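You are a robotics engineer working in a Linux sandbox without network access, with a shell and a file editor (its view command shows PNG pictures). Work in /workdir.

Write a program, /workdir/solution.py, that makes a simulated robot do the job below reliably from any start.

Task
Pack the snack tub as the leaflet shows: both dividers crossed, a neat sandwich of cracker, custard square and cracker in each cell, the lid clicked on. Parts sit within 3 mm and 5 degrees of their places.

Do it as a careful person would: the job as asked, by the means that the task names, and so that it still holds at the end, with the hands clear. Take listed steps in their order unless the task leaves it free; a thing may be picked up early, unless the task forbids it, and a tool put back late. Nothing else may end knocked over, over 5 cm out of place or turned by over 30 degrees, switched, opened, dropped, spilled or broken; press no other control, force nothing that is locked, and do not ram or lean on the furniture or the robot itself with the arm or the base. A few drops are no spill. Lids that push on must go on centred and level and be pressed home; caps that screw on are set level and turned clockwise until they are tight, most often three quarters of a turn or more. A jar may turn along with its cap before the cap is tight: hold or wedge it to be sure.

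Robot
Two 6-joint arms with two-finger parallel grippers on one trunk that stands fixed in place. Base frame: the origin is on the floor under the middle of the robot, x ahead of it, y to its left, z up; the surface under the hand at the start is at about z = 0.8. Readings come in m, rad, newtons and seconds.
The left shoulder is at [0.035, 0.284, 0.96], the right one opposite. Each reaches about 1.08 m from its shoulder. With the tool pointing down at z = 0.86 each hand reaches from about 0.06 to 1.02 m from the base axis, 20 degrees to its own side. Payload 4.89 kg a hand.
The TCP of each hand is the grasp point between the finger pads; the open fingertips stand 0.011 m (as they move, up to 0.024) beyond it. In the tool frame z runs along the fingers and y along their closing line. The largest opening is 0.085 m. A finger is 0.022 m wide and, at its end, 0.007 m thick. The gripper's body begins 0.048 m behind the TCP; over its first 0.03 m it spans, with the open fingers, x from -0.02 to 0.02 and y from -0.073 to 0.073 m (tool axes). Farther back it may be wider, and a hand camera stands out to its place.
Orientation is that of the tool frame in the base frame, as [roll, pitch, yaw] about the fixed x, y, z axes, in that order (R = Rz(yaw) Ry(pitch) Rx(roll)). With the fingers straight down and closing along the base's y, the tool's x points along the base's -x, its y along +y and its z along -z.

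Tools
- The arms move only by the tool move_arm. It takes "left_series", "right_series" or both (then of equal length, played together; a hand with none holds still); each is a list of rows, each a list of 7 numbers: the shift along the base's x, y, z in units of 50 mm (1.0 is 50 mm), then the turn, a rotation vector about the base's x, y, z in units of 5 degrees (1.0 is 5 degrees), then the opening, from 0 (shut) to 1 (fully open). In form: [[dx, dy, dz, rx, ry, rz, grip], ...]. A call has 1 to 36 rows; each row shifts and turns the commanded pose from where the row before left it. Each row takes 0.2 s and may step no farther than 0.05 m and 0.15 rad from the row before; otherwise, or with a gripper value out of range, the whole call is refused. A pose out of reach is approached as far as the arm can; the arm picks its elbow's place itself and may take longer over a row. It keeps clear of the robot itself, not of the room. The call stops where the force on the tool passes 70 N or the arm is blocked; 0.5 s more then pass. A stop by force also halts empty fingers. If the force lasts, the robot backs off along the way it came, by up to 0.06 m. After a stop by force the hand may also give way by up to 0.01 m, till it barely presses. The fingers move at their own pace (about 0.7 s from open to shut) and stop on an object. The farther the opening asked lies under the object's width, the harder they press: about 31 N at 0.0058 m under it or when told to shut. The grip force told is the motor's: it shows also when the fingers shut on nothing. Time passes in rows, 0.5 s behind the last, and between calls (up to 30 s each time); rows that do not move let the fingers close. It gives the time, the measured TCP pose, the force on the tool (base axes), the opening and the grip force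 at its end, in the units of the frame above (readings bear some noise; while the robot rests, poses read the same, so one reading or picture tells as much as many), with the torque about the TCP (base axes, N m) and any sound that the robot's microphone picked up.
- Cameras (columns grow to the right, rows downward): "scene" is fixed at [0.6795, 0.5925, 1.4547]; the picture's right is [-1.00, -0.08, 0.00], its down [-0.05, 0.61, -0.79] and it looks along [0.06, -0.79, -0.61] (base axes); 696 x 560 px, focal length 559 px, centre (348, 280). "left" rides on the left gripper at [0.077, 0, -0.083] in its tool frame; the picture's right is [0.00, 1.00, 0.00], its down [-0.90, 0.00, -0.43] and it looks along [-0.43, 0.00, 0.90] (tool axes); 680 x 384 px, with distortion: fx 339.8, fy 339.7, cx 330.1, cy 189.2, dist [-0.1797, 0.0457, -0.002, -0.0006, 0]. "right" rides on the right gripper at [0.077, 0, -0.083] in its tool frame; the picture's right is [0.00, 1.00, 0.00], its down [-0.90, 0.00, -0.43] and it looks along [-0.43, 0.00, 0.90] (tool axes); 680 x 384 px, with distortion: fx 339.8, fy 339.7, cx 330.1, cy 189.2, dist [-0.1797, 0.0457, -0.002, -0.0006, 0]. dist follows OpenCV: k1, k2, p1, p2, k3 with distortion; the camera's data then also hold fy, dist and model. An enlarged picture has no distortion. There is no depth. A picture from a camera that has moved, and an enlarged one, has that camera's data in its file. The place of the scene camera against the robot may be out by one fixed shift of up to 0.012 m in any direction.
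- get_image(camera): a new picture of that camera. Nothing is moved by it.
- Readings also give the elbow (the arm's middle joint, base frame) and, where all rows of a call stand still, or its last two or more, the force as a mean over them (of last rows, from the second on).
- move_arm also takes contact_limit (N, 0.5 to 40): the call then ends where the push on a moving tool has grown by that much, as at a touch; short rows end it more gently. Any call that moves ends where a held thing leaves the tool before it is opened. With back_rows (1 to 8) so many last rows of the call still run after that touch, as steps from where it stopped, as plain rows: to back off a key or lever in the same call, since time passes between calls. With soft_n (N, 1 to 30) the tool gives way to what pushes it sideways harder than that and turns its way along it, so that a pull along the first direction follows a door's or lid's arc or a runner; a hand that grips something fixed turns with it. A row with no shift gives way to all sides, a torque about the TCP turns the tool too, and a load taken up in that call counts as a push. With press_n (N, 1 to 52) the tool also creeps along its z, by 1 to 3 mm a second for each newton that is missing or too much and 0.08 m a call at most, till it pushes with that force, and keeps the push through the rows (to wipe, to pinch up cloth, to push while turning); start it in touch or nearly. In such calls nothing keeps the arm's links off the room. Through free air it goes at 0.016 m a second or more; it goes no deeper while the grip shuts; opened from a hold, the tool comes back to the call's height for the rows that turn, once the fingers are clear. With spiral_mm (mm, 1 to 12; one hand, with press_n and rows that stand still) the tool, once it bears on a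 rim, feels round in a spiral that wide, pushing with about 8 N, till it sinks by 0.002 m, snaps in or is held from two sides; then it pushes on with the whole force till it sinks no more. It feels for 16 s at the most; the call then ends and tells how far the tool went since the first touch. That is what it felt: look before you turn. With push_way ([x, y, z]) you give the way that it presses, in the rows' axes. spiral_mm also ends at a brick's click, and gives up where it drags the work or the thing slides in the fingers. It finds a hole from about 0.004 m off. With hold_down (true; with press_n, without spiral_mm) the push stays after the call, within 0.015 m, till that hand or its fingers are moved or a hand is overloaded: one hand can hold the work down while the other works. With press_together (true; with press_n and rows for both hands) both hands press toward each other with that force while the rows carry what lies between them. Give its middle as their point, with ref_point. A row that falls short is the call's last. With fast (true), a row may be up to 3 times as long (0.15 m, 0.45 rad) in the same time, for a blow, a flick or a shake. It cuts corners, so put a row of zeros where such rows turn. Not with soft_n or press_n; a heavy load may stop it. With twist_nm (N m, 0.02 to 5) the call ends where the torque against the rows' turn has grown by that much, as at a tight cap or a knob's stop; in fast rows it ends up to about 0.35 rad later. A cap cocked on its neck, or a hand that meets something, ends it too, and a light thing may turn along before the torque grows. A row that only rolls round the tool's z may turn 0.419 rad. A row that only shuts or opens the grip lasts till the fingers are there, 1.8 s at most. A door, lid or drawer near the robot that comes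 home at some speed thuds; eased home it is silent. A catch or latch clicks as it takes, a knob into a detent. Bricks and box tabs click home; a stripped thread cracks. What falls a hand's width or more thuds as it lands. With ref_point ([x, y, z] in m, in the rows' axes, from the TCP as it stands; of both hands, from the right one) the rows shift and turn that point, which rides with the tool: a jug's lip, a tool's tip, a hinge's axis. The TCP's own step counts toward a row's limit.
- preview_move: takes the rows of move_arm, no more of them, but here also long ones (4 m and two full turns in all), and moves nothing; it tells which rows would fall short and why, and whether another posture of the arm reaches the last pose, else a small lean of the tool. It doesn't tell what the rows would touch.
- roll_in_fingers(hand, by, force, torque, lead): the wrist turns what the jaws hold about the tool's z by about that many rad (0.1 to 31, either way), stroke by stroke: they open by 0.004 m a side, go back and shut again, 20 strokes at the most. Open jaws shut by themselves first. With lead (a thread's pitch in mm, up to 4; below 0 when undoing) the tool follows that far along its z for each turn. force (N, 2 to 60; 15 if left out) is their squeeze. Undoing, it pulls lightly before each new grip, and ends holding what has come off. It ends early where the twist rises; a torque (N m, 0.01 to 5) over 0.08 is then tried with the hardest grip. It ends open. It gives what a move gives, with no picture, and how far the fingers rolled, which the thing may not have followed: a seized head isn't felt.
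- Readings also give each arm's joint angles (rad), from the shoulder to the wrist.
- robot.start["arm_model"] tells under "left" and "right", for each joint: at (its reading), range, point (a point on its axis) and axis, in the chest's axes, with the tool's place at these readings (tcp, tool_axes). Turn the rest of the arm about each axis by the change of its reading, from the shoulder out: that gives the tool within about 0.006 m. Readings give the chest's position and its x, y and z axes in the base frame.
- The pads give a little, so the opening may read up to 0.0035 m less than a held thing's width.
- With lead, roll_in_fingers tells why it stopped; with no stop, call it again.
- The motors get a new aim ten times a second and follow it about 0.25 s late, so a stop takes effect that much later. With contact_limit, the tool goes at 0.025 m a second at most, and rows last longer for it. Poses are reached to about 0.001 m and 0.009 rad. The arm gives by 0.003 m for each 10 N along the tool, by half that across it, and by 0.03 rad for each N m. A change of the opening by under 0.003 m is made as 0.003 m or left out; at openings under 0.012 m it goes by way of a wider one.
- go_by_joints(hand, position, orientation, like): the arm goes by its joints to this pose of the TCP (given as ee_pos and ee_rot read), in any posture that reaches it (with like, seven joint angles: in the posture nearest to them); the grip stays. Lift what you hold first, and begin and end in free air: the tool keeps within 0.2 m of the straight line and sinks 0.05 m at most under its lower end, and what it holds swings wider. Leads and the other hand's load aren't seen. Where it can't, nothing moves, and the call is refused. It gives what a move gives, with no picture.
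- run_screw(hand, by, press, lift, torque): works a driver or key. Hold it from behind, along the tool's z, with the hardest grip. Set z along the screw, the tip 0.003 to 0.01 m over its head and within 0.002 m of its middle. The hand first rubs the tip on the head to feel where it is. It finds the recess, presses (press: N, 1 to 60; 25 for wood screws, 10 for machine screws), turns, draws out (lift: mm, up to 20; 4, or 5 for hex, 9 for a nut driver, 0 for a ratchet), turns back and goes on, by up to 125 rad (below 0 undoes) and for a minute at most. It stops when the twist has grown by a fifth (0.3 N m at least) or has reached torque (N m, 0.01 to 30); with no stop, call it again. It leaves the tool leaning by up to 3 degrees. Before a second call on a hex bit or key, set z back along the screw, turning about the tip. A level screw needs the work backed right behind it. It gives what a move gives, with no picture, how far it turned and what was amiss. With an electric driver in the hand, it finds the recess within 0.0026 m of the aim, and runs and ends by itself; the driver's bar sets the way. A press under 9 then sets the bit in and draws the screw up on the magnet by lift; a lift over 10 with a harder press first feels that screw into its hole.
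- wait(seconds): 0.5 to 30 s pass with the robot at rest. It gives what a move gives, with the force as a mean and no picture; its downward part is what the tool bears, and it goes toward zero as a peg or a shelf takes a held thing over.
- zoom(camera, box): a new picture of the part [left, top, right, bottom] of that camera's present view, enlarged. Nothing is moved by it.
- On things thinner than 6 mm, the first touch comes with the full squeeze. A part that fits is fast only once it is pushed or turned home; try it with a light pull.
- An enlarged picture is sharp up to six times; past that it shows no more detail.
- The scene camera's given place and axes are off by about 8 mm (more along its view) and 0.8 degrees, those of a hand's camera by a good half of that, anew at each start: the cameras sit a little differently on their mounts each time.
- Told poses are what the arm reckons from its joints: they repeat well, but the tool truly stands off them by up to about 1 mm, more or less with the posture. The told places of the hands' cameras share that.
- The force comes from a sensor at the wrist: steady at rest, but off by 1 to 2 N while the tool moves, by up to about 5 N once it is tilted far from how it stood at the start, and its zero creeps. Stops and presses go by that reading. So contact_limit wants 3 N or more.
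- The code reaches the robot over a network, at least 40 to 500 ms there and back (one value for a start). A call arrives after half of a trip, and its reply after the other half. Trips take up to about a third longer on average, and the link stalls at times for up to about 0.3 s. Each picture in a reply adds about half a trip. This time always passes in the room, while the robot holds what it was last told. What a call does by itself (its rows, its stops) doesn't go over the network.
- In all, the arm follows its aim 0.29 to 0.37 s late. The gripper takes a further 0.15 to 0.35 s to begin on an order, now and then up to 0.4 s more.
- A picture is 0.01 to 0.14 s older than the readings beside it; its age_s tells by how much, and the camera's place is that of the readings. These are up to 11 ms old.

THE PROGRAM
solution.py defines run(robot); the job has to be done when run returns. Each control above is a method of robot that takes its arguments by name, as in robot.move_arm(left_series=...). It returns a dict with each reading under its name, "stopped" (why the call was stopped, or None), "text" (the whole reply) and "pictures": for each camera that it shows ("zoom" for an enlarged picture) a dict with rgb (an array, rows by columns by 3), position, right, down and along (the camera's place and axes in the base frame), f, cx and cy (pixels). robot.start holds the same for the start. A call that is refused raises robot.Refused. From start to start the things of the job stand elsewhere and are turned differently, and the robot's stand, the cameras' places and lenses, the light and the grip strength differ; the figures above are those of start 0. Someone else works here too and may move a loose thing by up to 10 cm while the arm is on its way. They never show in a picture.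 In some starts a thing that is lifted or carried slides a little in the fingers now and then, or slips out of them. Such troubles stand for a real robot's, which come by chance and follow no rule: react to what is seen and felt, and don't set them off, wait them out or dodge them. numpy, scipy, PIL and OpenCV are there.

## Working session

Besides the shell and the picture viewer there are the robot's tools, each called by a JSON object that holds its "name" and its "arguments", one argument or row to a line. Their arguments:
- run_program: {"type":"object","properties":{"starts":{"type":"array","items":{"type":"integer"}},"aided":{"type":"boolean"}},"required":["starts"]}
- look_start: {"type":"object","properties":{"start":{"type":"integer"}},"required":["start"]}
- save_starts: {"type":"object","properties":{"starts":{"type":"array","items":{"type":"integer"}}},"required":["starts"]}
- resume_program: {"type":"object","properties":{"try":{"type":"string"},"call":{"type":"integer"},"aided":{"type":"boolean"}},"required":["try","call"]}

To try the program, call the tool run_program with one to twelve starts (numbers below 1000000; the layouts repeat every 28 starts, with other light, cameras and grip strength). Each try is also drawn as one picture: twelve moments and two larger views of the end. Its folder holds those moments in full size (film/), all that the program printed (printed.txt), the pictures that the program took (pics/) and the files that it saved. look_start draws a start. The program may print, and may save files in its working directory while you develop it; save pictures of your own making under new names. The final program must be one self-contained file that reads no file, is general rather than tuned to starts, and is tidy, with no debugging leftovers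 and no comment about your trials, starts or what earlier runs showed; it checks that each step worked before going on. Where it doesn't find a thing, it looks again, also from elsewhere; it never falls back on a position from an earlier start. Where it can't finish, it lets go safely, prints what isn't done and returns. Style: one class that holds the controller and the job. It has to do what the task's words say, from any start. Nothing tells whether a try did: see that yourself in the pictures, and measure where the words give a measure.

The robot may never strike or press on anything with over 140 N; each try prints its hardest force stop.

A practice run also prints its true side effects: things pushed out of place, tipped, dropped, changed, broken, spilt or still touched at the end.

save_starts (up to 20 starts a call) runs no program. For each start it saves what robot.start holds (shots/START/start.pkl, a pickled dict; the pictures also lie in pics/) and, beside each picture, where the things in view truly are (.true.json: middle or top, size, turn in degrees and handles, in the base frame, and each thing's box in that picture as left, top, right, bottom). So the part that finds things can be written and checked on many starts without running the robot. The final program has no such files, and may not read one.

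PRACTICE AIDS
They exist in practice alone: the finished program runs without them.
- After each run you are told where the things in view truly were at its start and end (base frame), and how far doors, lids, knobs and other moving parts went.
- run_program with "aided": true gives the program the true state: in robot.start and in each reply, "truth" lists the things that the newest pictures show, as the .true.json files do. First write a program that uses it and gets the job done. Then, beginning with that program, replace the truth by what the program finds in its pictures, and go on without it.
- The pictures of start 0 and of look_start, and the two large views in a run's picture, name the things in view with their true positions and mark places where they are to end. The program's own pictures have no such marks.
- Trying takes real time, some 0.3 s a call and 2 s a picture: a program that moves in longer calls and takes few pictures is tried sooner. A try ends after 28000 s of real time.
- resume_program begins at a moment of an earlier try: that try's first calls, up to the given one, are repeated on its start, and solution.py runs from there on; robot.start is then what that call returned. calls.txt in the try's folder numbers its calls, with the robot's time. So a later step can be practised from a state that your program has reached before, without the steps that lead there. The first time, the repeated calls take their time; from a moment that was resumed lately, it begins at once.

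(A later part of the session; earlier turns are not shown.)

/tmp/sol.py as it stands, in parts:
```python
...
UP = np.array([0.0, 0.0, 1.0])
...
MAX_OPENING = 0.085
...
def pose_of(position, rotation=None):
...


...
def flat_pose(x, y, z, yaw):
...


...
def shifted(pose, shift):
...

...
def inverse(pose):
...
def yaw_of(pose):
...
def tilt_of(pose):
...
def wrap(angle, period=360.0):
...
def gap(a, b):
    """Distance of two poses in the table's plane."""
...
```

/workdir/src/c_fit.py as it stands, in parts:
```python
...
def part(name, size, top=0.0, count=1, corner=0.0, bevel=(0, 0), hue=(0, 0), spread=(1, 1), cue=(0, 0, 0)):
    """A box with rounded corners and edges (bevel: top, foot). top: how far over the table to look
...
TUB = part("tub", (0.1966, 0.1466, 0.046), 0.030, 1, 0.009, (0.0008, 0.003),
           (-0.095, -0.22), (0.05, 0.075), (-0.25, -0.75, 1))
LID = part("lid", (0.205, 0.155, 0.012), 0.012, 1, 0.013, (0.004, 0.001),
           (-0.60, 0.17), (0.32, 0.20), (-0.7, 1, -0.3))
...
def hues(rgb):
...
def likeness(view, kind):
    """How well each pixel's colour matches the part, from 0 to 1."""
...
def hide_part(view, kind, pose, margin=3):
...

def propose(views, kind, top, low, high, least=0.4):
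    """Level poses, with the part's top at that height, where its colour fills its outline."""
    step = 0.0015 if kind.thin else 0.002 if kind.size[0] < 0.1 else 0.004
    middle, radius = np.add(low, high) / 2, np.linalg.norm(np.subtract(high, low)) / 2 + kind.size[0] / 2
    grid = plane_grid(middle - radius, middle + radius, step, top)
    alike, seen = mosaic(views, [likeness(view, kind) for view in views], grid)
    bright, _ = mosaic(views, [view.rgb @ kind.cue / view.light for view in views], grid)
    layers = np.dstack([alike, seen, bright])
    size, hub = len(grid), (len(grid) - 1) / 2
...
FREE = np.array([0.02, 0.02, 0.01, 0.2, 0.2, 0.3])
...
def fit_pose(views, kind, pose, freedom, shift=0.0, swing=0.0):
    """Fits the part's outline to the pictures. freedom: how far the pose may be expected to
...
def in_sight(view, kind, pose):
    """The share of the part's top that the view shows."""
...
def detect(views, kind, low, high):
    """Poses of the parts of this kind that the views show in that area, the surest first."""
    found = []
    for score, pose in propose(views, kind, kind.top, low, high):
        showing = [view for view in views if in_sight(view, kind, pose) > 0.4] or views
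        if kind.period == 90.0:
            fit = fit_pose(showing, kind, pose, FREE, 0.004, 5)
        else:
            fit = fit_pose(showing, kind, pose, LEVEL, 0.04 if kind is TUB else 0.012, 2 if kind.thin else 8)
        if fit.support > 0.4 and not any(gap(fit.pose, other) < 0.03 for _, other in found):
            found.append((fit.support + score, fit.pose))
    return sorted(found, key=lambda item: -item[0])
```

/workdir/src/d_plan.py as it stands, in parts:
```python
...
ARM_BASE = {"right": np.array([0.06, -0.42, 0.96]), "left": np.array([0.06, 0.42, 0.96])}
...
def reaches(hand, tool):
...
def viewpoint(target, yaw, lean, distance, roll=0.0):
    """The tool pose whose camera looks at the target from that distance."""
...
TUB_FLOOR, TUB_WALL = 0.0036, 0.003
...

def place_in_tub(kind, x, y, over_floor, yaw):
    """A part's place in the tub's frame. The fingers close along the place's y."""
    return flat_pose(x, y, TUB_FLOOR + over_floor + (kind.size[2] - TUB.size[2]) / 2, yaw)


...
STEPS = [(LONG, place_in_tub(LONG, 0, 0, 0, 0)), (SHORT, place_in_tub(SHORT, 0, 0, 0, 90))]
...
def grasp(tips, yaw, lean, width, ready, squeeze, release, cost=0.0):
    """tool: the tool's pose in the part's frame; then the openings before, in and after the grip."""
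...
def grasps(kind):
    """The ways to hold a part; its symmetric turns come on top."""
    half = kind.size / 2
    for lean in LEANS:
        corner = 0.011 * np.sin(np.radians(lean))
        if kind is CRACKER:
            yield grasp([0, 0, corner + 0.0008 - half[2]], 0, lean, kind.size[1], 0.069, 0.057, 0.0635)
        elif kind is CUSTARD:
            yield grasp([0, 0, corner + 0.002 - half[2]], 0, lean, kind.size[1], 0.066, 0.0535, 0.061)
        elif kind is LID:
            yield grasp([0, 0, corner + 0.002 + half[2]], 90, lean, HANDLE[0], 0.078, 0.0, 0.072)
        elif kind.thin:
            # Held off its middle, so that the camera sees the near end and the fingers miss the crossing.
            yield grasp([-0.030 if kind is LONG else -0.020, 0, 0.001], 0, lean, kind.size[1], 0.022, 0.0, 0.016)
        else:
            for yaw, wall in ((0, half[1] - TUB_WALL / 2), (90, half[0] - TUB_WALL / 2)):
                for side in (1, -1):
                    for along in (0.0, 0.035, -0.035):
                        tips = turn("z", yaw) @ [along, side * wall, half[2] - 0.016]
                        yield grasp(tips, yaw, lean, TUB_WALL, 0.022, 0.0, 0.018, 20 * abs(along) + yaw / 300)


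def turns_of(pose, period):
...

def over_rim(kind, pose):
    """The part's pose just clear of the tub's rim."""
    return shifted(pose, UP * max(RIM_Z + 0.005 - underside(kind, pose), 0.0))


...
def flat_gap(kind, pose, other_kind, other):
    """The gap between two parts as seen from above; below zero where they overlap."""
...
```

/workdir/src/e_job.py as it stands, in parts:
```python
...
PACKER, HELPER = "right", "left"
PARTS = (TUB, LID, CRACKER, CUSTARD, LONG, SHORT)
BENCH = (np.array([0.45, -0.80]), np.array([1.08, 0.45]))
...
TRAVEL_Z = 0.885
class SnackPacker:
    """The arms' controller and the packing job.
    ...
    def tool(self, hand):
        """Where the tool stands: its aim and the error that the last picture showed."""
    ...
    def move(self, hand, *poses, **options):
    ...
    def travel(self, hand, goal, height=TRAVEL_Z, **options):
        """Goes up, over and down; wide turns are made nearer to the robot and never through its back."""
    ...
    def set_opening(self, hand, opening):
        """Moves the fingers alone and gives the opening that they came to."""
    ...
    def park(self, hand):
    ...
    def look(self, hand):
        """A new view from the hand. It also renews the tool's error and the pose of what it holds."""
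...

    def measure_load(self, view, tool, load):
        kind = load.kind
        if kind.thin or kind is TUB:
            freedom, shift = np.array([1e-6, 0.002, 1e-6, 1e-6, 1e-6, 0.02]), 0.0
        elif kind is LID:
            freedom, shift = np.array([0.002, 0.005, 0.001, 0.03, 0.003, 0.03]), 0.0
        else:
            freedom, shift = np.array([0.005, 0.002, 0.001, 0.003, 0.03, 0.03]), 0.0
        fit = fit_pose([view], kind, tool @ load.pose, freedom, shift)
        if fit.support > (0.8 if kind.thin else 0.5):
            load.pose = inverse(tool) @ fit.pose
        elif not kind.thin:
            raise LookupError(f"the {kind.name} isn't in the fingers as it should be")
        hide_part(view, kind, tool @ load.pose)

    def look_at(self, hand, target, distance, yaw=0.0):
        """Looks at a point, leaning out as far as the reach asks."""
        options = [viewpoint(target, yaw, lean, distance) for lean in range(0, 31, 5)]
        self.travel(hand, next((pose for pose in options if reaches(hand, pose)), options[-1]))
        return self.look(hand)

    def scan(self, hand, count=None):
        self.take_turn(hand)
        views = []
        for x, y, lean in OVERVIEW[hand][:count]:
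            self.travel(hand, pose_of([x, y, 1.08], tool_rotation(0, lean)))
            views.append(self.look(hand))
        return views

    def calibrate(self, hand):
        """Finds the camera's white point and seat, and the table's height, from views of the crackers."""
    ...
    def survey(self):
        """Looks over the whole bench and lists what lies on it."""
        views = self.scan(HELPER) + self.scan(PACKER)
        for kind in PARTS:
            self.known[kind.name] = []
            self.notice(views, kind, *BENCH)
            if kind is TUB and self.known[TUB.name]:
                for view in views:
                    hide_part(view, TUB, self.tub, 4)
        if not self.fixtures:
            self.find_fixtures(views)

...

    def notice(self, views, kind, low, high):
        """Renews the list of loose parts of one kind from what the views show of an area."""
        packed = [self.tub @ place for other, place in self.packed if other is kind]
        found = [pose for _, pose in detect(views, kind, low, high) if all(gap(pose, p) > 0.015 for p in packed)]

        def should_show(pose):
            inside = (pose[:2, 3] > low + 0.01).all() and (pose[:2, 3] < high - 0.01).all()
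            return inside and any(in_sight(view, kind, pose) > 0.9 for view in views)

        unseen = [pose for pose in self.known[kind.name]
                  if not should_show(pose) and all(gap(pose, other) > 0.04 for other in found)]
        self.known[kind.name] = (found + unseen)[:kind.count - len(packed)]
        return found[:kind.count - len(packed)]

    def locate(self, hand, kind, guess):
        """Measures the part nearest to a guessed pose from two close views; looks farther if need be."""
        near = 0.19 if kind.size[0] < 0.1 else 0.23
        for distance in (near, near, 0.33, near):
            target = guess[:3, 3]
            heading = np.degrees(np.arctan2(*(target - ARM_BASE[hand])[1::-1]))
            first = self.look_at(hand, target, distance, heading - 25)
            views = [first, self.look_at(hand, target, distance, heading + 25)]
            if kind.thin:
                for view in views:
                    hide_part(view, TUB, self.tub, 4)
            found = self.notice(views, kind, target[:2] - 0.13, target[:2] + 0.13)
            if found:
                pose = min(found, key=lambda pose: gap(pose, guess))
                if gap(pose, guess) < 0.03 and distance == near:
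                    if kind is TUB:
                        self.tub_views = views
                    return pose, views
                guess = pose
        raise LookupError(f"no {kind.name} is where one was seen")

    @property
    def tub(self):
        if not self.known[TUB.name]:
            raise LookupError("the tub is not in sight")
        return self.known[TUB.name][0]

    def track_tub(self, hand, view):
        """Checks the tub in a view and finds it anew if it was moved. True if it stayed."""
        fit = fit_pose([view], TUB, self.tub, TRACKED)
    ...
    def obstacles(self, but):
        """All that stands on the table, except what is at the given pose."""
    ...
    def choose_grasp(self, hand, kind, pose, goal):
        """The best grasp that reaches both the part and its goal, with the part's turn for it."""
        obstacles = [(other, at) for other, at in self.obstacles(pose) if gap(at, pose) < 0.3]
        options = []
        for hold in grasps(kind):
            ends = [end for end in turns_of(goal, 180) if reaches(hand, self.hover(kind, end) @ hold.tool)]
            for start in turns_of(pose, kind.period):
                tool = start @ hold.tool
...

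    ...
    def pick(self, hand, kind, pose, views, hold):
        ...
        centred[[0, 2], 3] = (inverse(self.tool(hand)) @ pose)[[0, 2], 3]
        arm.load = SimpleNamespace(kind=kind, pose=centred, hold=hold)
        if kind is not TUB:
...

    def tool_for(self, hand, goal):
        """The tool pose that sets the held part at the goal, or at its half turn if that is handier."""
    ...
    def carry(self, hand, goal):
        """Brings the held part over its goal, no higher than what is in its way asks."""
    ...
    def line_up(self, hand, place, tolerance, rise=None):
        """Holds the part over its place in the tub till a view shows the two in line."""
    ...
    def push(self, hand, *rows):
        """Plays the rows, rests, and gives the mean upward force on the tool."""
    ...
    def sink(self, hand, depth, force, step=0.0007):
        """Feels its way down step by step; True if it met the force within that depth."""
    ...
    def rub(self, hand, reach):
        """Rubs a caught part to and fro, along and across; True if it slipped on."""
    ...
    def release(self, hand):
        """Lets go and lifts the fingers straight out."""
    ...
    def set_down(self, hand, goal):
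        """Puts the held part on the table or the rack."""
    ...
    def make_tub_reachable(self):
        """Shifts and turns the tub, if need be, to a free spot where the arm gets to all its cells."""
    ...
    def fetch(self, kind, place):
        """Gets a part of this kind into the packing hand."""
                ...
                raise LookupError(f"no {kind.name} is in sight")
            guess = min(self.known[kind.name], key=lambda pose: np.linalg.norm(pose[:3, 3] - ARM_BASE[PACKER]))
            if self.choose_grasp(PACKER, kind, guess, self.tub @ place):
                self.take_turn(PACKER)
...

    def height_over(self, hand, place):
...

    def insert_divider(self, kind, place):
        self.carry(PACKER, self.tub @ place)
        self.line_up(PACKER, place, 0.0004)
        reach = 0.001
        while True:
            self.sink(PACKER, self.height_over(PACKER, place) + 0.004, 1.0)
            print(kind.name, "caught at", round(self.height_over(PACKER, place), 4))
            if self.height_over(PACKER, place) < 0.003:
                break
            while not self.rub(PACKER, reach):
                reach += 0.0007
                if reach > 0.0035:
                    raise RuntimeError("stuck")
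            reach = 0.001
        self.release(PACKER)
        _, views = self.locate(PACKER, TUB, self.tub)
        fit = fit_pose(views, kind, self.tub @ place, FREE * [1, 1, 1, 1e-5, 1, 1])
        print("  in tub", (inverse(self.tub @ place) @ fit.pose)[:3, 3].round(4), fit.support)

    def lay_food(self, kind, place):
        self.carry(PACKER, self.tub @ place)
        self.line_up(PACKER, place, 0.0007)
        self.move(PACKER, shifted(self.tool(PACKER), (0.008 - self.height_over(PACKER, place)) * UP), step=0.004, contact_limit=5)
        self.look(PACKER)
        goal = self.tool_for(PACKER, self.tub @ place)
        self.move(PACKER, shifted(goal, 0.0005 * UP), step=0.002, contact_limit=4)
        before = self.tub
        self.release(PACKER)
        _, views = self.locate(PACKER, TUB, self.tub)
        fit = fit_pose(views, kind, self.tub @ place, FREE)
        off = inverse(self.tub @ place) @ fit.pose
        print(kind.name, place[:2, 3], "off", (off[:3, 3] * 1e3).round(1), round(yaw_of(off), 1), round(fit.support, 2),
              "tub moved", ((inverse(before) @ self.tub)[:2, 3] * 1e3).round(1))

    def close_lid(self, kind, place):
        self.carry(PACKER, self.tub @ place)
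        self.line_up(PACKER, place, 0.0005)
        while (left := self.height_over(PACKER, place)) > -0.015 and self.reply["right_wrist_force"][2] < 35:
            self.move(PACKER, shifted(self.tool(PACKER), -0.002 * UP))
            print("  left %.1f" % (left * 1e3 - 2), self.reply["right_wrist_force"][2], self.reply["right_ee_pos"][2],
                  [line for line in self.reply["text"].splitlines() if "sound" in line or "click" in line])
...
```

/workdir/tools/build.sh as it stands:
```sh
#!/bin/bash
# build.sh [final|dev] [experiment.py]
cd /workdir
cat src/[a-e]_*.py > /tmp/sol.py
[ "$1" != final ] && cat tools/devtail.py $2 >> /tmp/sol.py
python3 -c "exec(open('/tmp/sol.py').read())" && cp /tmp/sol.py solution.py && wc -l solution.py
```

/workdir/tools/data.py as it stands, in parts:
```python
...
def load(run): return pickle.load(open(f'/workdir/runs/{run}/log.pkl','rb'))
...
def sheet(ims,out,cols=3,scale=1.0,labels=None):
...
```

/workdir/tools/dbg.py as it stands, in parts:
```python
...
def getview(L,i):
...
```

View /workdir/view/a.png

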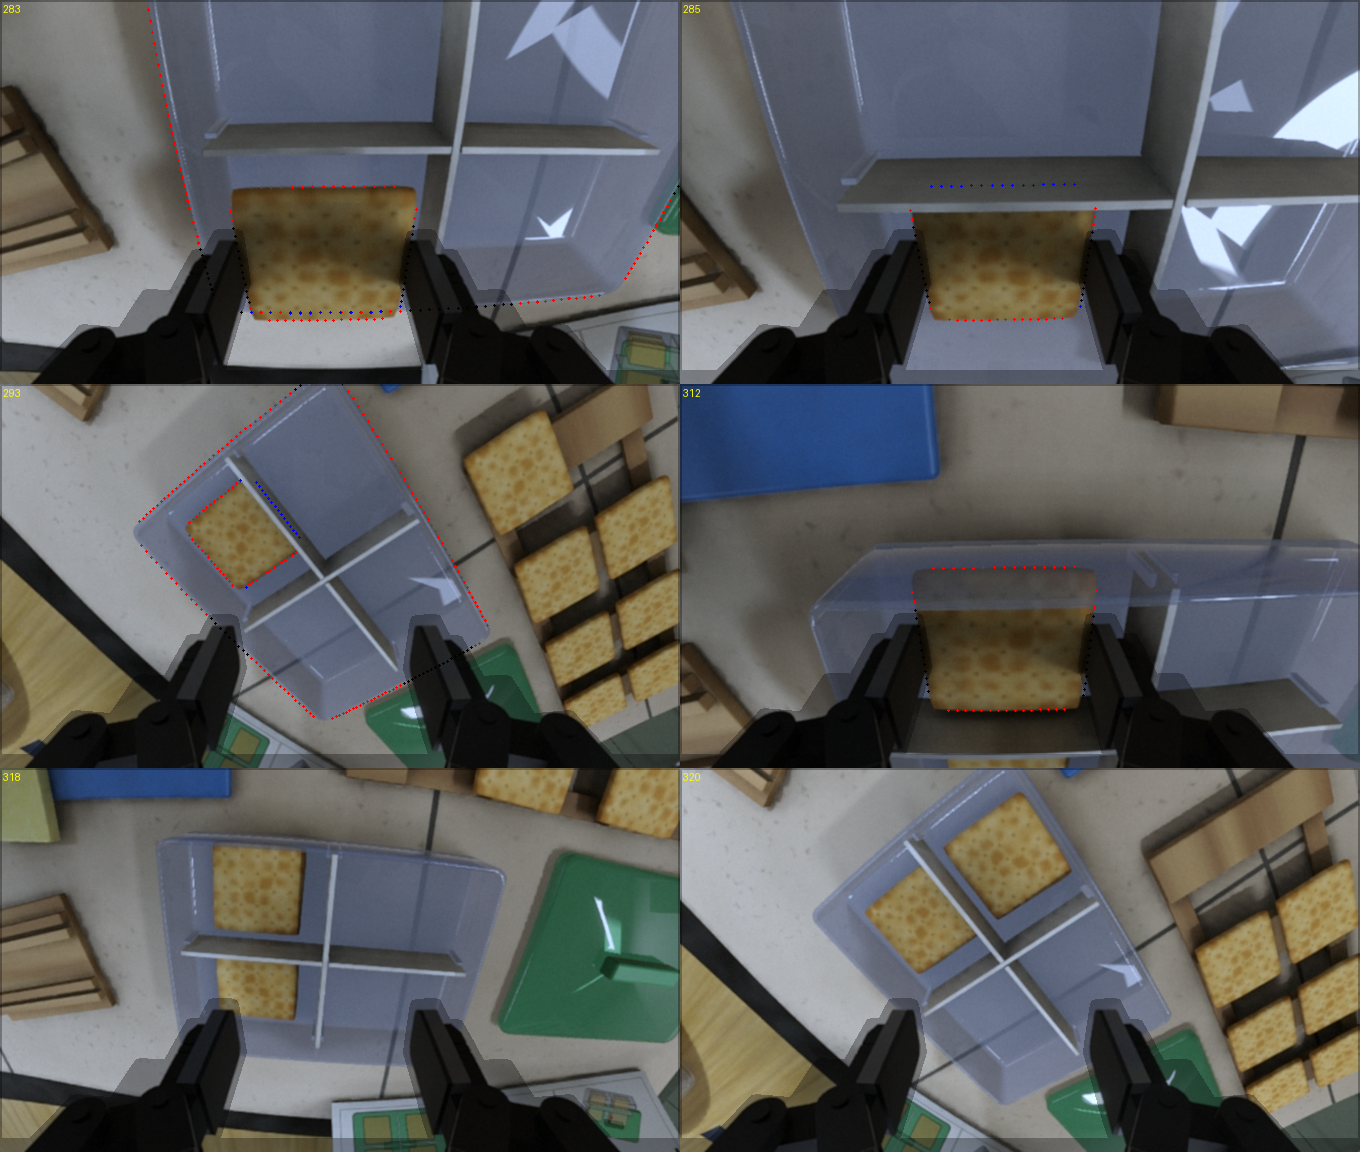

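```bash
cd /workdir/tools && cat > t_x.py <<'E'
from dbg import *
L=load('013_start1')
ims=[]
for a,b in ((291,293),(318,320),(326,328)):
    V=[getview(L,a),getview(L,b)]
    print([(round(s,2),p[:2,3].round(3),round(yaw_of(p))) for s,p in propose(V,TUB,TUB.top,np.array([.67,-.15]),np.array([.93,.11]),0.05)])
    ims+=[np.dstack([likeness(V[0],TUB)*255]*3)]
v=getview(L,318); print(hues(v.rgb[110:140,380:440]).mean((0,1)),hues(v.rgb[230:260,380:440]).mean((0,1)),hues(v.rgb[120:160,175:200]).mean((0,1)), hues(v.rgb[20:50,300:400]).mean((0,1)))
sheet(ims,'a.png',3,0.6)
E
python3 t_x.py
```

```text
[(0.49, array([ 0.802, -0.014]), 90), (0.07, array([ 0.682, -0.078]), 160)]
[(0.38, array([ 0.802, -0.022]), 90), (0.06, array([0.682, 0.018]), 165)]
[(0.4, array([ 0.802, -0.022]), 90), (0.09, array([0.682, 0.018]), 165)]
[-0.0741 -0.1818] [-0.0573 -0.1428] [-0.0622 -0.1616] [0.0298 0.0633]
```

View /workdir/view/a.png

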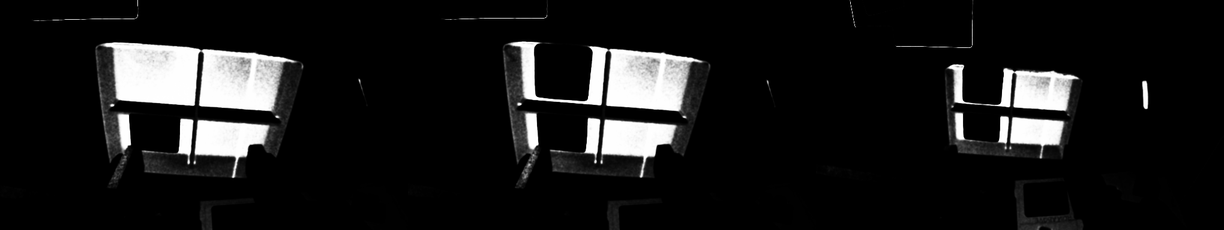

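```bash
cd /workdir && for r in 004 005 006; do echo == $r; cut -c1-200 runs/${r}_start1/printed.txt | tail -42; done; ls runs/006_start1
```

```text
== 004
['Refused', 'start']
[{'name': 'snack tub', 'centre': [0.826, -0.005, 0.823], 'size': [0.197, 0.147, 0.046], 'yaw': -91.0, 'tilt': 0, 'foot_top_z': [0.8, 0.846]}, {'name': 'long divider', 'centre': [0.862, -0.26, 0.823], 
2.15 times; it has an f, cx and cy of its own dict_keys(['stopped', 'text', '2.15 times; it has an f, cx and cy of its own', 'truth', 'pictures'])
time_s: 2.2
left_ee_pos: [0.4775, 0.3684, 1.1279]
left_ee_rot: [-3.142, 0.0, -3.141]
left_wrist_force: [-0.1, -0.3, 0.4]
left_torque: [0.04, -0.03, 0.0]
left_gripper_width: 0.0853
left_gripper_force: 0.1
left_joint angles: [-0.201, -0.222, 0.0, 1.805, 1.583, 1.571, -0.201]
left_elbow: [-0.03, 0.395, 1.375]
right_ee_pos: [0.8, -0.0044, 1.0006]
right_ee_rot: [-3.138, -0.002, -3.141]
right_wrist_force: [-0.9, -0.5, 0.0]
right_torque: [0.07, -0.12, 0.0]
right_gripper_width: 0.0853
right_gripper_force: 0.1
right_joint angles: [0.354, 0.963, 0.0, 0.504, 1.464, 1.573, 0.354]
right_elbow: [0.3849, -0.293, 1.203]
right joints allow a turn about the tool's z of: [2.618, -3.316]
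chest position: [-0.0, 0.0001, 0.9599]
chest axes: [[1.0, 0.0001, 0.0], [-0.0001, 1.0, 0.0], [0.0, 0.0, 1.0]] dict_keys(['stopped', 'text', 'time_s', 'left_ee_pos', 'left_ee_rot', 'left_wrist_force', 'left_torque', 'left_gripper_width', 'l
taken dict_keys(['stopped', 'text', 'taken', 'truth', 'pictures'])
1.82 times; it has an f, cx and cy of its own {'position': array([ 0.7229, -0.005 ,  1.0835]), 'right': array([-3.e-04,  1.e+00, -0.e+00]), 'down': array([9.034e-01, 3.000e-04, 4.288e-01]), 'along': a
== 005
right_joint angles: [0.314, 1.018, 0.0, 0.709, 1.726, 1.573, 1.885]
right_elbow: [0.4021, -0.3012, 1.1829]
right joints allow a turn about the tool's z of: [1.047, -4.887]
chest position: [-0.0001, 0.0, 0.9599]
chest axes: [[1.0, 0.0, 0.0], [0.0, 1.0, 0.0], [0.0, 0.0, 1.0]]
5.04 times; it has an f, cx and cy of its own {'f': 1713.6, 'cx': 334.5, 'cy': 1014.6}
5.19 times; it has an f, cx and cy of its own {'f': 1764.9, 'cx': 340.1, 'cy': -435.8}
time_s: 42.6
left_ee_pos: [0.6001, 0.15, 1.0011]
left_ee_rot: [3.138, 1.124, 1.564]
left_wrist_force: [3.3, 0.1, -1.6]
left_torque: [-0.27, 0.19, -0.48]
left_gripper_width: 0.0853
left_gripper_force: 0.1
left_joint angles: [-0.154, 0.276, 0.0, 1.93, 1.892, 0.473, -1.922]
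left_elbow: [0.1749, 0.4311, 1.369]
right_ee_pos: [0.6004, -0.0796, 0.9994]
right_ee_rot: [-3.137, 0.002, -1.569]
right_wrist_force: [0.3, 0.7, -0.1]
right_torque: [-0.08, 0.04, 0.0]
right_gripper_width: 0.0853
right_gripper_force: 0.2
right_joint angles: [0.351, 0.358, 0.0, 1.517, 1.88, 1.571, -1.222]
right_elbow: [0.197, -0.3619, 1.3581]
left joints allow a turn about the tool's z of: [1.047, -4.887]
chest position: [-0.0, 0.0, 0.9599]
chest axes: [[1.0, -0.0001, -0.0001], [0.0001, 1.0, 0.0], [0.0001, 0.0, 1.0]]
1 0.0853 0.1 [0.6007, -0.0795, 1.0009] [-3.14, 0.004, -3.138]
[0.5997, -0.0797, 0.9994] [-3.141, -0.002, -1.58]
1.83 times; it has an f, cx and cy of its own {'f': 622.0, 'cx': 339.7, 'cy': 82.5}
0.8 0.0685 0.0 [0.5993, -0.08, 1.0003] [-3.141, -0.002, -3.136]
[0.6005, -0.0796, 1.0005] [3.141, 0.005, -1.571]
1.83 times; it has an f, cx and cy of its own {'f': 622.0, 'cx': 339.7, 'cy': 82.5}
0.7 0.0592 0.0 [0.5994, -0.0799, 1.0008] [-3.142, -0.002, 3.14]
[0.5993, -0.0798, 0.9998] [3.142, -0.003, -1.567]
1.83 times; it has an f, cx and cy of its own {'f': 622.0, 'cx': 339.7, 'cy': 82.5}
0.3 0.0251 0.0 [0.6002, -0.0801, 0.9997] [-3.137, -0.001, -3.136]
[0.6004, -0.0796, 0.9999] [3.137, 0.002, -1.578]
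1.83 times; it has an f, cx and cy of its own {'f': 622.0, 'cx': 339.7, 'cy': 82.5}
0.0 0.0 15.9 [0.6005, -0.0796, 1.0] [3.141, 0.004, 3.14]
[0.6006, -0.0795, 0.9995] [-3.14, -0.005, -1.565]
1.83 times; it has an f, cx and cy of its own {'f': 622.0, 'cx': 339.7, 'cy': 82.5}
== 006
turn cam-cmd mm [ 0.5  0.4 -0.5] mrad [-0.4  4.4 -1.5]  ee-cmd [ 0.5  0.2 -0.1] [-2.5  5.6 -1.6] F [-0.9, 0.6, 0.4] w 0.0853 0.0
waited cam-cmd mm [ 0.5  0.5 -0.4] mrad [-0.2  3.6 -2.5]  ee-cmd [ 0.6  0.3 -0.1] [-3.5  3.9 -1.6] F [-0.7, 0.7, 0.3] w 0.0853 0.0
over cam-cmd mm [-0.5  0.  -0.3] mrad [ 0.6  4.3 -1.2]  ee-cmd [-0.2  0.1  0.1] [-1.5  5.  -2.1] F [-0.3, 0.0, -0.3] w 0.0611 0.0
d=0.004 cam-cmd mm [-0.8  0.2 -0.1] mrad [ 0.1  4.3 -0. ]  ee-cmd [-0.1 -0.2  0.3] [-1.5  5.  -0.1] F [-0.7, 0.9, -0.1] w 0.0611 0.0
   depth 0.004 tub ([0.826, -0.009, 0.823], -91.0, 0, [0.197, 0.147, 0.046]) tcp to outer wall 0.039999999999999994 [-0.1, 1.0, 0.1]
d=0.015 cam-cmd mm [-0.5  0.8 -0.2] mrad [0.  4.1 0.3]  ee-cmd [0.3 0.  0.6] [-1.5  5.  -0.1] F [-0.5, 0.6, 0.0] w 0.0611 0.0
   depth 0.015 tub ([0.826, -0.02, 0.823], -91.0, 0, [0.197, 0.147, 0.046]) tcp to outer wall 0.047 [-0.2, 1.3, 0.0]
d=0.025 cam-cmd mm [-0.6  0.3 -0.1] mrad [ 0.   4.5 -0.2]  ee-cmd [-0.2  0.1  0.2] [-3.5  5.1 -0.1] F [-0.4, 0.0, 0.0] w 0.0611 0.1
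   depth 0.025 tub ([0.826, -0.031, 0.823], -91.0, 0, [0.197, 0.147, 0.046]) tcp to outer wall 0.046999999999999986 [-0.3, -0.2, -0.7]
d=0.033 cam-cmd mm [-0.2  1.1  0.2] mrad [0.5 4.2 0.5]  ee-cmd [0.3 0.8 0.6] [-1.5  5.  -0.1] F [0.1, 0.8, 0.4] w 0.0611 0.1
   depth 0.033 tub ([0.827, -0.047, 0.823], -91.0, 0, [0.197, 0.147, 0.046]) tcp to outer wall 0.05200000000000002 [-0.6, 0.4, -0.3]
d=0.038 cam-cmd mm [ 0.   0.5 -0.3] mrad [0.1 4.4 0.2]  ee-cmd [ 0.5  0.2 -0.1] [-1.5  5.  -0.1] F [-0.6, 0.2, -0.3] w 0.0611 0.0
   depth 0.038 tub ([0.827, -0.063, 0.823], -92.0, 0, [0.197, 0.147, 0.046]) tcp to outer wall 0.05199999999999999 [0.6, 1.3, -0.4]
d=0.041 cam-cmd mm [-0.2  1.4  0. ] mrad [0.2 4.1 0.1]  ee-cmd [0.2 1.  0.6] [-1.5  5.  -0.1] F [-0.3, 1.0, -0.1] w 0.0611 0.1
   depth 0.041 tub ([0.827, -0.078, 0.823], -92.0, 0, [0.197, 0.147, 0.046]) tcp to outer wall 0.05099999999999999 [0.3, 1.3, -0.1]
at custard cam-cmd mm [-0.   0.4 -0. ] mrad [ 3.   1.6 -0.1]  ee-cmd [0.2 0.6 0.5] [ 1.6  2.  -0.1] F [0.2, 0.0, 0.3] w 0.0685 0.0
w=0.057 cam-cmd mm [-0.2  0.5 -0.1] mrad [ 3.2  1.5 -0.3]  ee-cmd [0.1 0.5 0.4] [ 1.6  2.  -0.1] F [0.2, 0.2, 0.3] w 0.0573 0.1
  lifted cam-cmd mm [-0.5  0.4 -0.1] mrad [ 2.9  0.8 -0.2]  ee-cmd [0.1 0.3 0.7] [ 1.6  2.  -0.1] F [-0.1, 1.1, 0.7] w 0.0573 0.1
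    ([0.665, -0.358, 0.805], -91.0, 0, [0.057, 0.057, 0.011])
w=0.056 cam-cmd mm [-0.2  0.5 -0. ] mrad [ 3.1  1.5 -0.1]  ee-cmd [-0.1  0.6  0.3] [ 1.6  2.  -0.1] F [-0.1, 0.9, -0.4] w 0.0567 1.4
  lifted cam-cmd mm [-0.4  0.5 -0. ] mrad [ 3.1  1.1 -0.3]  ee-cmd [0.  0.6 0.2] [ 1.6  2.  -0.1] F [-0.5, 0.3, -0.6] w 0.0567 0.5
    ([0.664, -0.358, 0.812], -91.0, 0, [0.057, 0.057, 0.011])
STOPPED stopped in row 4 (right hand): the held thing left the tool; the commanded pose is now the measured one
w=0.055 cam-cmd mm [ 0.1 -0.1 -0.4] mrad [ 1.9 -1.9  0.1]  ee-cmd [0. 0. 0.] [0. 0. 0.] F [-0.2, 0.8, -0.2] w 0.0651 0.0
  lifted cam-cmd mm [ 0.4 -0.  -0.6] mrad [ 2.1 -2.3 -0. ]  ee-cmd [ 0.7 -0.2 -0.1] [-0. -2. -0.] F [-0.4, 1.3, -0.4] w 0.0561 1.8
    ([0.665, -0.358, 0.811], -91.0, 0, [0.057, 0.057, 0.011])
w=0.054 cam-cmd mm [ 0.4  0.3 -0.4] mrad [ 2.3 -2.1 -0.1]  ee-cmd [0.7 0.2 0.1] [-0. -2. -0.] F [0.2, 0.2, 1.0] w 0.0555 3.2
  lifted cam-cmd mm [ 0.3  0.  -0.5] mrad [ 1.5 -2.3  0.1]  ee-cmd [ 0.8  0.  -0.2] [-0. -2. -0.] F [-0.2, 0.9, -0.7] w 0.0555 2.4
    ([0.665, -0.358, 0.811], -91.0, 0, [0.057, 0.057, 0.011])
at cracker cam-cmd mm [ 0.4 -0.3 -0.3] mrad [ 2.4 -4.  -1.9]  ee-cmd [1.1 0.  0.5] [ 0.6 -3.  -1.6] F [0.0, 1.1, 0.1] w 0.0725 0.1
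w=0.061 cam-cmd mm [ 0.5 -0.2 -0.3] mrad [ 2.5 -4.3 -1.9]  ee-cmd [0.9 0.  0.3] [ 0.6 -3.  -1.6] F [-0.2, 1.1, 0.4] w 0.0617 0.1
  lifted cam-cmd mm [ 0.5 -0.4 -0.2] mrad [ 2.5 -4.9 -2.1]  ee-cmd [ 0.6 -0.3  0.1] [ 0.6 -3.  -1.6] F [0.2, 0.5, -0.5] w 0.0617 0.1
    ([0.59, 0.006, 0.817], -90.0, 0, [0.061, 0.061, 0.006])
w=0.06 cam-cmd mm [ 0.4  0.  -0.7] mrad [ 2.1 -4.4 -1.9]  ee-cmd [ 0.8 -0.1 -0.1] [ 0.6 -3.  -1.6] F [-0.2, 1.0, 0.7] w 0.0608 1.1
  lifted cam-cmd mm [ 0.5 -0.1 -0.6] mrad [ 2.4 -4.5 -2.3]  ee-cmd [ 0.6 -0.2 -0. ] [ 0.6 -3.  -1.6] F [-0.4, -0.1, -0.1] w 0.0608 1.0
    ([0.59, 0.006, 0.823], -90.0, 0, [0.061, 0.061, 0.006])
w=0.058 cam-cmd mm [ 0.4 -0.2 -0.5] mrad [ 1.9 -4.1 -1.9]  ee-cmd [ 0.9 -0.1  0.1] [ 0.6 -3.  -1.6] F [-0.8, 0.2, -0.2] w 0.0605 5.7
  lifted cam-cmd mm [ 0.3 -0.2 -0.1] mrad [ 2.3 -4.7 -2.2]  ee-cmd [ 0.5 -0.1 -0. ] [ 0.6 -3.  -1.6] F [-0.1, 0.0, -0.1] w 0.0605 5.6
    ([0.59, 0.006, 0.823], -90.0, 0, [0.061, 0.061, 0.006])
w=0 cam-cmd mm [0.4 0.1 0.2] mrad [ 2.2 -4.1 -2.3]  ee-cmd [0.6 0.  0.7] [ 0.6 -3.  -1.6] F [-0.8, 0.5, 2.8] w 0.0583 19.0
  lifted cam-cmd mm [ 0.5 -0.1 -0.9] mrad [ 2.5 -4.3 -2.1]  ee-cmd [ 0.6  0.2 -0.4] [ 0.6 -3.  -1.6] F [0.1, 0.2, 0.1] w 0.0583 18.7
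    ([0.59, 0.006, 0.822], -90.0, 0, [0.061, 0.061, 0.006])
calls.txt
film
film.png
pics
printed.txt
solution.py
```

```bash
cd /workdir && python3 - <<'E'
p='/workdir/src/c_fit.py'
s=open(p).read()
s=s.replace("    for score, pose in propose(views, kind, kind.top, low, high):\n","    for score, pose in propose(views, kind, kind.top, low, high, 0.15 if kind is TUB else 0.4):\n")
s=s.replace("def propose(views, kind, top, low, high, least=0.4):","def propose(views, kind, top, low, high, least):")
open(p,'w').write(s)

p='/workdir/src/d_plan.py'
s=open(p).read()
s=s.replace('''            yield grasp([0, 0, corner + 0.0008 - half[2]], 0, lean, kind.size[1], 0.069, 0.057, 0.0635)
''','''            for ready, cost in ((0.069, 0.0), (0.065, 0.5)):
                yield grasp([0, 0, corner + 0.0008 - half[2]], 0, lean, kind.size[1], ready, 0.0575, 0.0635, cost)
''')
s=s.replace('''            yield grasp([0, 0, corner + 0.002 - half[2]], 0, lean, kind.size[1], 0.066, 0.0535, 0.061)
''','''            for ready, cost in ((0.066, 0.0), (0.062, 0.5)):
                yield grasp([0, 0, corner + 0.002 - half[2]], 0, lean, kind.size[1], ready, 0.054, 0.061, cost)
''')
s=s.replace('''def place_in_tub(''','''WALLS = [(part("wall", (TUB.size[axis], TUB_WALL, TUB.size[2])),
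          flat_pose(0, 0, 0, 90 * axis) @ pose_of([0, side * (TUB.size[1 - axis] - TUB_WALL) / 2, 0]))
         for axis in (0, 1) for side in (1, -1)]


def place_in_tub(''',1).replace('0.018))\n\n\nWALLS','0.018))\nWALLS')
open(p,'w').write(s)

p='/workdir/src/e_job.py'
s=open(p).read()
def swap(start,end,new):
    global s
    a=s.index(start); b=s.index(end,a) if end else len(s)
    s=s[:a]+new+s[b:]

swap("    def measure_load(","    def scan(",'''    def measure_load(self, view, tool, load):
        """Fits the held part, first as the fingers took it and then as it may have slid."""
        kind = load.kind
        if kind.thin or kind is TUB:
            fit = fit_pose([view], kind, tool @ load.pose, np.array([1e-6, 0.002, 1e-6, 1e-6, 1e-6, 0.02]))
            if fit.support > 0.8:
                load.pose = inverse(tool) @ fit.pose
        else:
            firm, loose = np.array([[0.003, 0.002, 0.0001, 0.002, 0.002, 0.03], [0.01, 0.003, 0.005, 0.02, 0.15, 0.05]])
            if kind is LID:
                firm, loose = firm[[1, 0, 2, 4, 3, 5]], loose[[1, 0, 2, 4, 3, 5]]
            fit = fit_pose([view], kind, tool @ load.taken, firm)
            if fit.support < 0.85 or abs(fit.growth) > 0.0006:
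                slid = fit_pose([view], kind, tool @ load.pose, loose, 0.008, 4)
                fit = slid if slid.support > fit.support + 0.1 or abs(fit.growth) > 0.0006 else fit
            if fit.support < 0.5:
                raise LookupError(f"the {kind.name} isn't in the fingers as it should be")
            load.pose = inverse(tool) @ fit.pose
        hide_part(view, kind, tool @ load.pose)

    def look_down(self, hand, target, distance, yaw):
        """Looks straight down on a point, or leans out if the reach asks it."""
        options = [viewpoint(target, yaw, lean, distance) for lean in range(22, 43, 5)]
        self.travel(hand, next((pose for pose in options if reaches(hand, pose)), options[-1]))
        return self.look(hand)

''')
swap("    def notice(","    @property",'''    def notice(self, views, kind, low, high):
        """Renews the list of loose parts of one kind from what the views show of an area."""
        def is_packed(pose):
            places = [(other, self.tub @ place) for other, place in self.packed]
            return any(gap(pose, at) < 0.015 and top_of(kind, pose) < top_of(other, at) + 0.003 for other, at in places)

        def should_show(pose):
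            inside = (pose[:2, 3] > low + 0.01).all() and (pose[:2, 3] < high - 0.01).all()
            return inside and any(in_sight(view, kind, pose) > 0.9 for view in views)

        left = kind.count - sum(other is kind for other, _ in self.packed)
        found = [pose for _, pose in detect(views, kind, low, high) if kind.period > 90.0 or not is_packed(pose)][:left]
        unseen = [pose for pose in self.known[kind.name]
                  if not should_show(pose) and all(gap(pose, other) > 0.04 for other in found)]
        self.known[kind.name] = (found + unseen)[:left]
        return found

    def locate(self, hand, kind, guess):
        """Measures the part nearest to a guessed pose from two close views; looks farther if need be."""
        near = 0.19 if kind.size[0] < 0.1 else 0.24
        for distance in (near, near, 0.33, near):
            target = guess[:3, 3]
            heading = np.degrees(np.arctan2(*(target - ARM_BASE[hand])[1::-1]))
            aside = guess[:3, :2] @ [0.025, 0.025]
            views = [self.look_down(hand, target + side * aside, distance, heading + side * 20) for side in (-1, 1)]
            if kind.thin:
                for view in views:
                    hide_part(view, TUB, self.tub, 4)
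            found = self.notice(views, kind, target[:2] - 0.13, target[:2] + 0.13)
            if found:
                pose = min(found, key=lambda pose: gap(pose, guess))
                if gap(pose, guess) < 0.03 and distance == near:
                    if kind is TUB:
                        self.tub_views = views
                    return pose, views
                guess = pose
        raise LookupError(f"no {kind.name} is where one was seen")

''')
s=s.replace('''        self.known[kind.name] = (found + unseen)[:left]
''','''        if kind is TUB and found and unseen + self.known[TUB.name]:
            found = [min(turns_of(found[0], 180), key=lambda pose: abs(wrap(yaw_of(pose) - yaw_of(self.tub))))]
        self.known[kind.name] = (found + unseen)[:left]
''').replace("found and unseen + self.known[TUB.name]:","found and self.known[TUB.name]:")
s=s.replace('''        for kind in PARTS:
            self.known[kind.name] = []
            self.notice(views, kind, *BENCH)
            if kind is TUB and self.known[TUB.name]:
                for view in views:
                    hide_part(view, TUB, self.tub, 4)
''','''        self.notice(views, TUB, *BENCH)
        for view in views:
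            hide_part(view, TUB, self.tub, 4)
        for kind in PARTS[1:]:
            self.known[kind.name] = []
            self.notice(views, kind, *BENCH)
''')
s=s.replace('''        obstacles = [(other, at) for other, at in self.obstacles(pose) if gap(at, pose) < 0.3]
''','''        obstacles = [(other, at) for other, at in self.obstacles(pose) if gap(at, pose) < 0.3 and other is not TUB]
        if kind is not TUB:
            obstacles += [(other, self.tub @ place) for other, place in WALLS + self.packed[:2]]
''')
s=s.replace("arm.load = SimpleNamespace(kind=kind, pose=centred, hold=hold)","arm.load = SimpleNamespace(kind=kind, pose=centred, taken=centred, hold=hold, origin=pose)")
s=s.replace('''            guess = min(self.known[kind.name], key=lambda pose: np.linalg.norm(pose[:3, 3] - ARM_BASE[PACKER]))
''','''            guess = min(self.known[kind.name], key=lambda pose: (flat_gap(kind, pose, TUB, self.tub) > 0,
                                                                 np.linalg.norm(pose[:3, 3] - ARM_BASE[PACKER])))
''')
swap("    def insert_divider(",None,'''    def insert_divider(self, kind, place):
        self.carry(PACKER, self.tub @ place)
        self.line_up(PACKER, place, 0.0004)
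        for _ in range(8):
            self.sink(PACKER, self.height_over(PACKER, place) + 0.004, 1.0)
            print(kind.name, "caught at", round(self.height_over(PACKER, place), 4))
            if self.height_over(PACKER, place) < 0.003:
                return self.release(PACKER)
            if not any(self.rub(PACKER, reach) for reach in (0.001, 0.0017, 0.0025, 0.0035)):
                break
        raise LookupError(f"the {kind.name} doesn't go in")

    def lay_food(self, kind, place):
        self.carry(PACKER, self.tub @ place)
        self.line_up(PACKER, place, 0.0006)
        self.move(PACKER, shifted(self.tool(PACKER), (0.005 - self.height_over(PACKER, place)) * UP), step=0.002, contact_limit=4)
        print("   touch", self.sink(PACKER, 0.0055, 1.2), round(self.height_over(PACKER, place), 4))
        self.release(PACKER)

    def close_lid(self, kind, place):
        self.carry(PACKER, self.tub @ place)
        self.look(PACKER)
        self.move(PACKER, shifted(self.tool_for(PACKER, self.tub @ place), 0.017 * UP))
        self.look(PACKER)
        while (left := self.height_over(PACKER, place)) > -0.02 and self.reply["right_wrist_force"][2] < 45:
            force = self.push(PACKER, np.array([0, 0, -0.001, 0, 0, 0]))
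            print("  left %.1f" % (left * 1e3 - 1), force, self.reply["right_ee_pos"][2], self.reply["right_torque"],
                  [line for line in self.reply["text"].splitlines() if "sound" in line or "click" in line])
        self.look(PACKER)
        self.release(PACKER)
        self.look(PACKER)

    def sits_right(self, kind, place):
        """Looks into the tub: True if the part is at its place. Else any that lies there is listed as loose."""
        if kind is LID:
            return True
        before = self.tub
        tub, views = self.locate(PACKER, TUB, self.tub)
        goal = tub @ place
        if kind.thin:
            fit = fit_pose(views, kind, goal, FREE * [1, 1, 1, 1e-5, 1, 1])
            found = [fit.pose] if fit.support > 0.6 else []
        else:
            for view in views:
                for divider, at in self.packed[:2]:
                    hide_part(view, divider, tub @ at, 1)
            found = self.notice(views, kind, tub[:2, 3] - 0.12, tub[:2, 3] + 0.12)
        for pose in found:
            off = inverse(goal) @ pose
            if gap(pose, goal) < 0.02:
                print(kind.name, place[:2, 3], "off", (off[:3, 3] * 1e3).round(1), round(wrap(yaw_of(off), kind.period), 1),
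                      round(tilt_of(off), 1), "tub moved", ((inverse(before) @ self.tub)[:2, 3] * 1e3).round(1))
            if gap(pose, goal) < 0.0022 and abs(off[2, 3]) < 0.003 and abs(wrap(yaw_of(off), kind.period)) < 3.5:
                self.known[kind.name] = [other for other in self.known[kind.name] if other is not pose]
                return True
        return False

    def holds(self, hand):
        return self.reply[hand + "_gripper_force"] > 0.7 and self.reply[hand + "_gripper_width"] > 0.001

    def empty_hands(self):
        """Puts back what a hand still holds and lifts both hands clear."""
        for hand, arm in self.hands.items():
            if arm.load and self.holds(hand):
                self.move(hand, shifted(self.tool(hand), max(TRAVEL_Z + 0.015 - self.tool(hand)[2, 3], 0) * UP), step=0.004)
                self.set_down(hand, arm.load.origin)
            else:
                arm.load = None
                self.set_opening(hand, min(self.reply[hand + "_gripper_width"] + 0.005, MAX_OPENING))
                self.move(hand, shifted(self.tool(hand), max(TRAVEL_Z - self.tool(hand)[2, 3], 0) * UP), step=0.008)

    def pack(self, kind, place):
        """One step of the leaflet, tried again till the part is seen to sit right."""
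        put = self.insert_divider if kind.thin else self.close_lid if kind is LID else self.lay_food
        troubled = False
        for _ in range(6):
            try:
                if troubled:
                    self.empty_hands()
                    self.survey()
                    troubled = False
                    if self.sits_right(kind, place):
                        return
                self.fetch(kind, place)
                put(kind, place)
                if self.sits_right(kind, place):
                    return
            except LookupError as trouble:
                print(f"Looking again: {trouble}.")
                troubled = True
        raise RuntimeError(f"the {kind.name} could not be put in its place")

    def run(self):
        for hand in (PACKER, HELPER):
            self.calibrate(hand)
        self.survey()
        self.make_tub_reachable()
        for kind, place in STEPS:
            self.pack(kind, place)
            self.packed.append((kind, place))
        self.park(PACKER)


def run(robot):
    SnackPacker(robot).run()
''')
open(p,'w').write(s)
p='/workdir/src/d_plan.py'
s=open(p).read()
s=s.replace('''def over_rim(''','''def top_of(kind, pose):
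    return pose[2, 3] + kind.size[2] / 2


def over_rim(''')
open(p,'w').write(s)
E
tools/build.sh dev
```

```text
1270 solution.py
```

{"name": "run_program", "arguments": {
  "starts": [1],
  "aided": true
}}

```text
start 1: the program ran to its end; ended at 1257 s after 632 calls; force stops 0; side effects: cs tub is still touched; cs short is still touched; picture: runs/014_start1/film.png
truly, at the start (base frame, m): snack tub middle [0.826, -0.005, 0.823], turned -91.0 degrees; long divider middle [0.862, -0.26, 0.823], turned -76.0 degrees; short divider middle [0.808, -0.273, 0.823], turned -76.0 degrees; plain cracker middle [0.601, 0.276, 0.817], turned -91.0 degrees; plain cracker middle [0.671, 0.273, 0.817], turned -91.0 degrees; custard square middle [0.665, -0.358, 0.805], turned -91.0 degrees; plain cracker middle [0.597, 0.186, 0.817], turned -93.0 degrees; plain cracker middle [0.667, 0.183, 0.817], turned -95.0 degrees; custard square middle [0.704, -0.236, 0.813], turned -90.0 degrees; plain cracker middle [0.594, 0.096, 0.817], turned -93.0 degrees; plain cracker middle [0.664, 0.093, 0.817], turned -95.0 degrees; custard square middle [0.573, -0.104, 0.813], turned -38.0 degrees; plain cracker middle [0.59, 0.006, 0.817], turned -90.0 degrees; plain cracker middle [0.66, 0.003, 0.817], turned -92.0 degrees; custard square middle [0.625, -0.218, 0.813], turned -79.0 degrees; snack tub lid middle [0.801, 0.238, 0.814], turned -94.0 degrees
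truly, at the end (base frame, m): snack tub middle [0.778, -0.03, 0.824], turned -90.0 degrees; long divider middle [0.778, -0.029, 0.82], turned -90.0 degrees; short divider middle [0.778, -0.03, 0.82], turned 0.0 degrees; plain cracker middle [0.601, 0.276, 0.817], turned -91.0 degrees; plain cracker middle [0.671, 0.273, 0.817], turned -91.0 degrees; custard square middle [0.665, -0.358, 0.805], turned -91.0 degrees; plain cracker middle [0.597, 0.186, 0.817], turned -93.0 degrees; plain cracker middle [0.667, 0.183, 0.817], turned -95.0 degrees; custard square middle [0.702, -0.235, 0.813], turned -89.0 degrees; plain cracker middle [0.594, 0.096, 0.817], turned -93.0 degrees; plain cracker middle [0.664, 0.093, 0.817], turned -95.0 degrees; custard square middle [0.569, -0.106, 0.813], turned -37.0 degrees; plain cracker middle [0.815, -0.077, 0.808], turned -89.0 degrees; plain cracker middle [0.743, -0.077, 0.807], turned -1.0 degrees; custard square middle [0.623, -0.219, 0.813], turned -78.0 degrees; snack tub lid middle [0.801, 0.238, 0.814], turned -94.0 degrees
long divider caught at 0.0008
long divider [0. 0.] off [ 0.7 -0.6 -0.9] 0.4 0.4 tub moved [ 0.1 -0.1]
short divider caught at 0.0428
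   rub 0.001 0.85
short divider caught at 0.0421
   rub 0.001 2.78
short divider caught at 0.0414
   rub 0.001 2.4
short divider caught at 0.0407
   rub 0.001 1.83
short divider caught at 0.04
   rub 0.001 2.06
short divider caught at 0.0393
   rub 0.001 2.37
short divider caught at 0.0386
   rub 0.001 2.33
short divider caught at 0.0379
   rub 0.001 1.99
Looking again: the short divider doesn't go in.
short divider caught at 0.041
   rub 0.001 2.16
short divider caught at 0.0293
   rub 0.001 -1.11
   rub 0.0017 3.57
short divider caught at 0.0209
   rub 0.001 0.86
short divider caught at 0.0203
   rub 0.001 1.92
short divider caught at 0.0133
   rub 0.001 0.17
   rub 0.0017 2.42
short divider caught at 0.0009
short divider [0. 0.] off [3.1 0.7 2.4] -0.3 0.2 tub moved [-1.4 -0.6]
Looking again: no short divider is in sight.
short divider [0. 0.] off [1.3 0.2 1. ] -0.2 0.2 tub moved [ 0.1 -0.1]
   touch True 0.0016
cracker [-0.0485 -0.036 ] off [-1.7  0.5  0.1] 1.9 2.8 tub moved [-0.8 -0.4]
   touch True 0.0016
Looking again: the arm was stopped: stopped in row 3 (right hand): the force on the tool changed by as much as was asked; the commanded pose now lies on the row's line, as far along as the tool got.
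Looking again: the cracker has moved.
Looking again: no cracker is where one was seen.
Looking again: the cracker has moved.
Looking again: the arm was stopped: stopped in row 4 (right hand): the force on the tool changed by as much as was asked; the commanded pose now lies on the row's line, as far along as the tool got.
  File "solution.py", line 1266, in run
  File "solution.py", line 1226, in run
  File "solution.py", line 1220, in run
  File "solution.py", line 1212, in pack
RuntimeError: the cracker could not be put in its place
```

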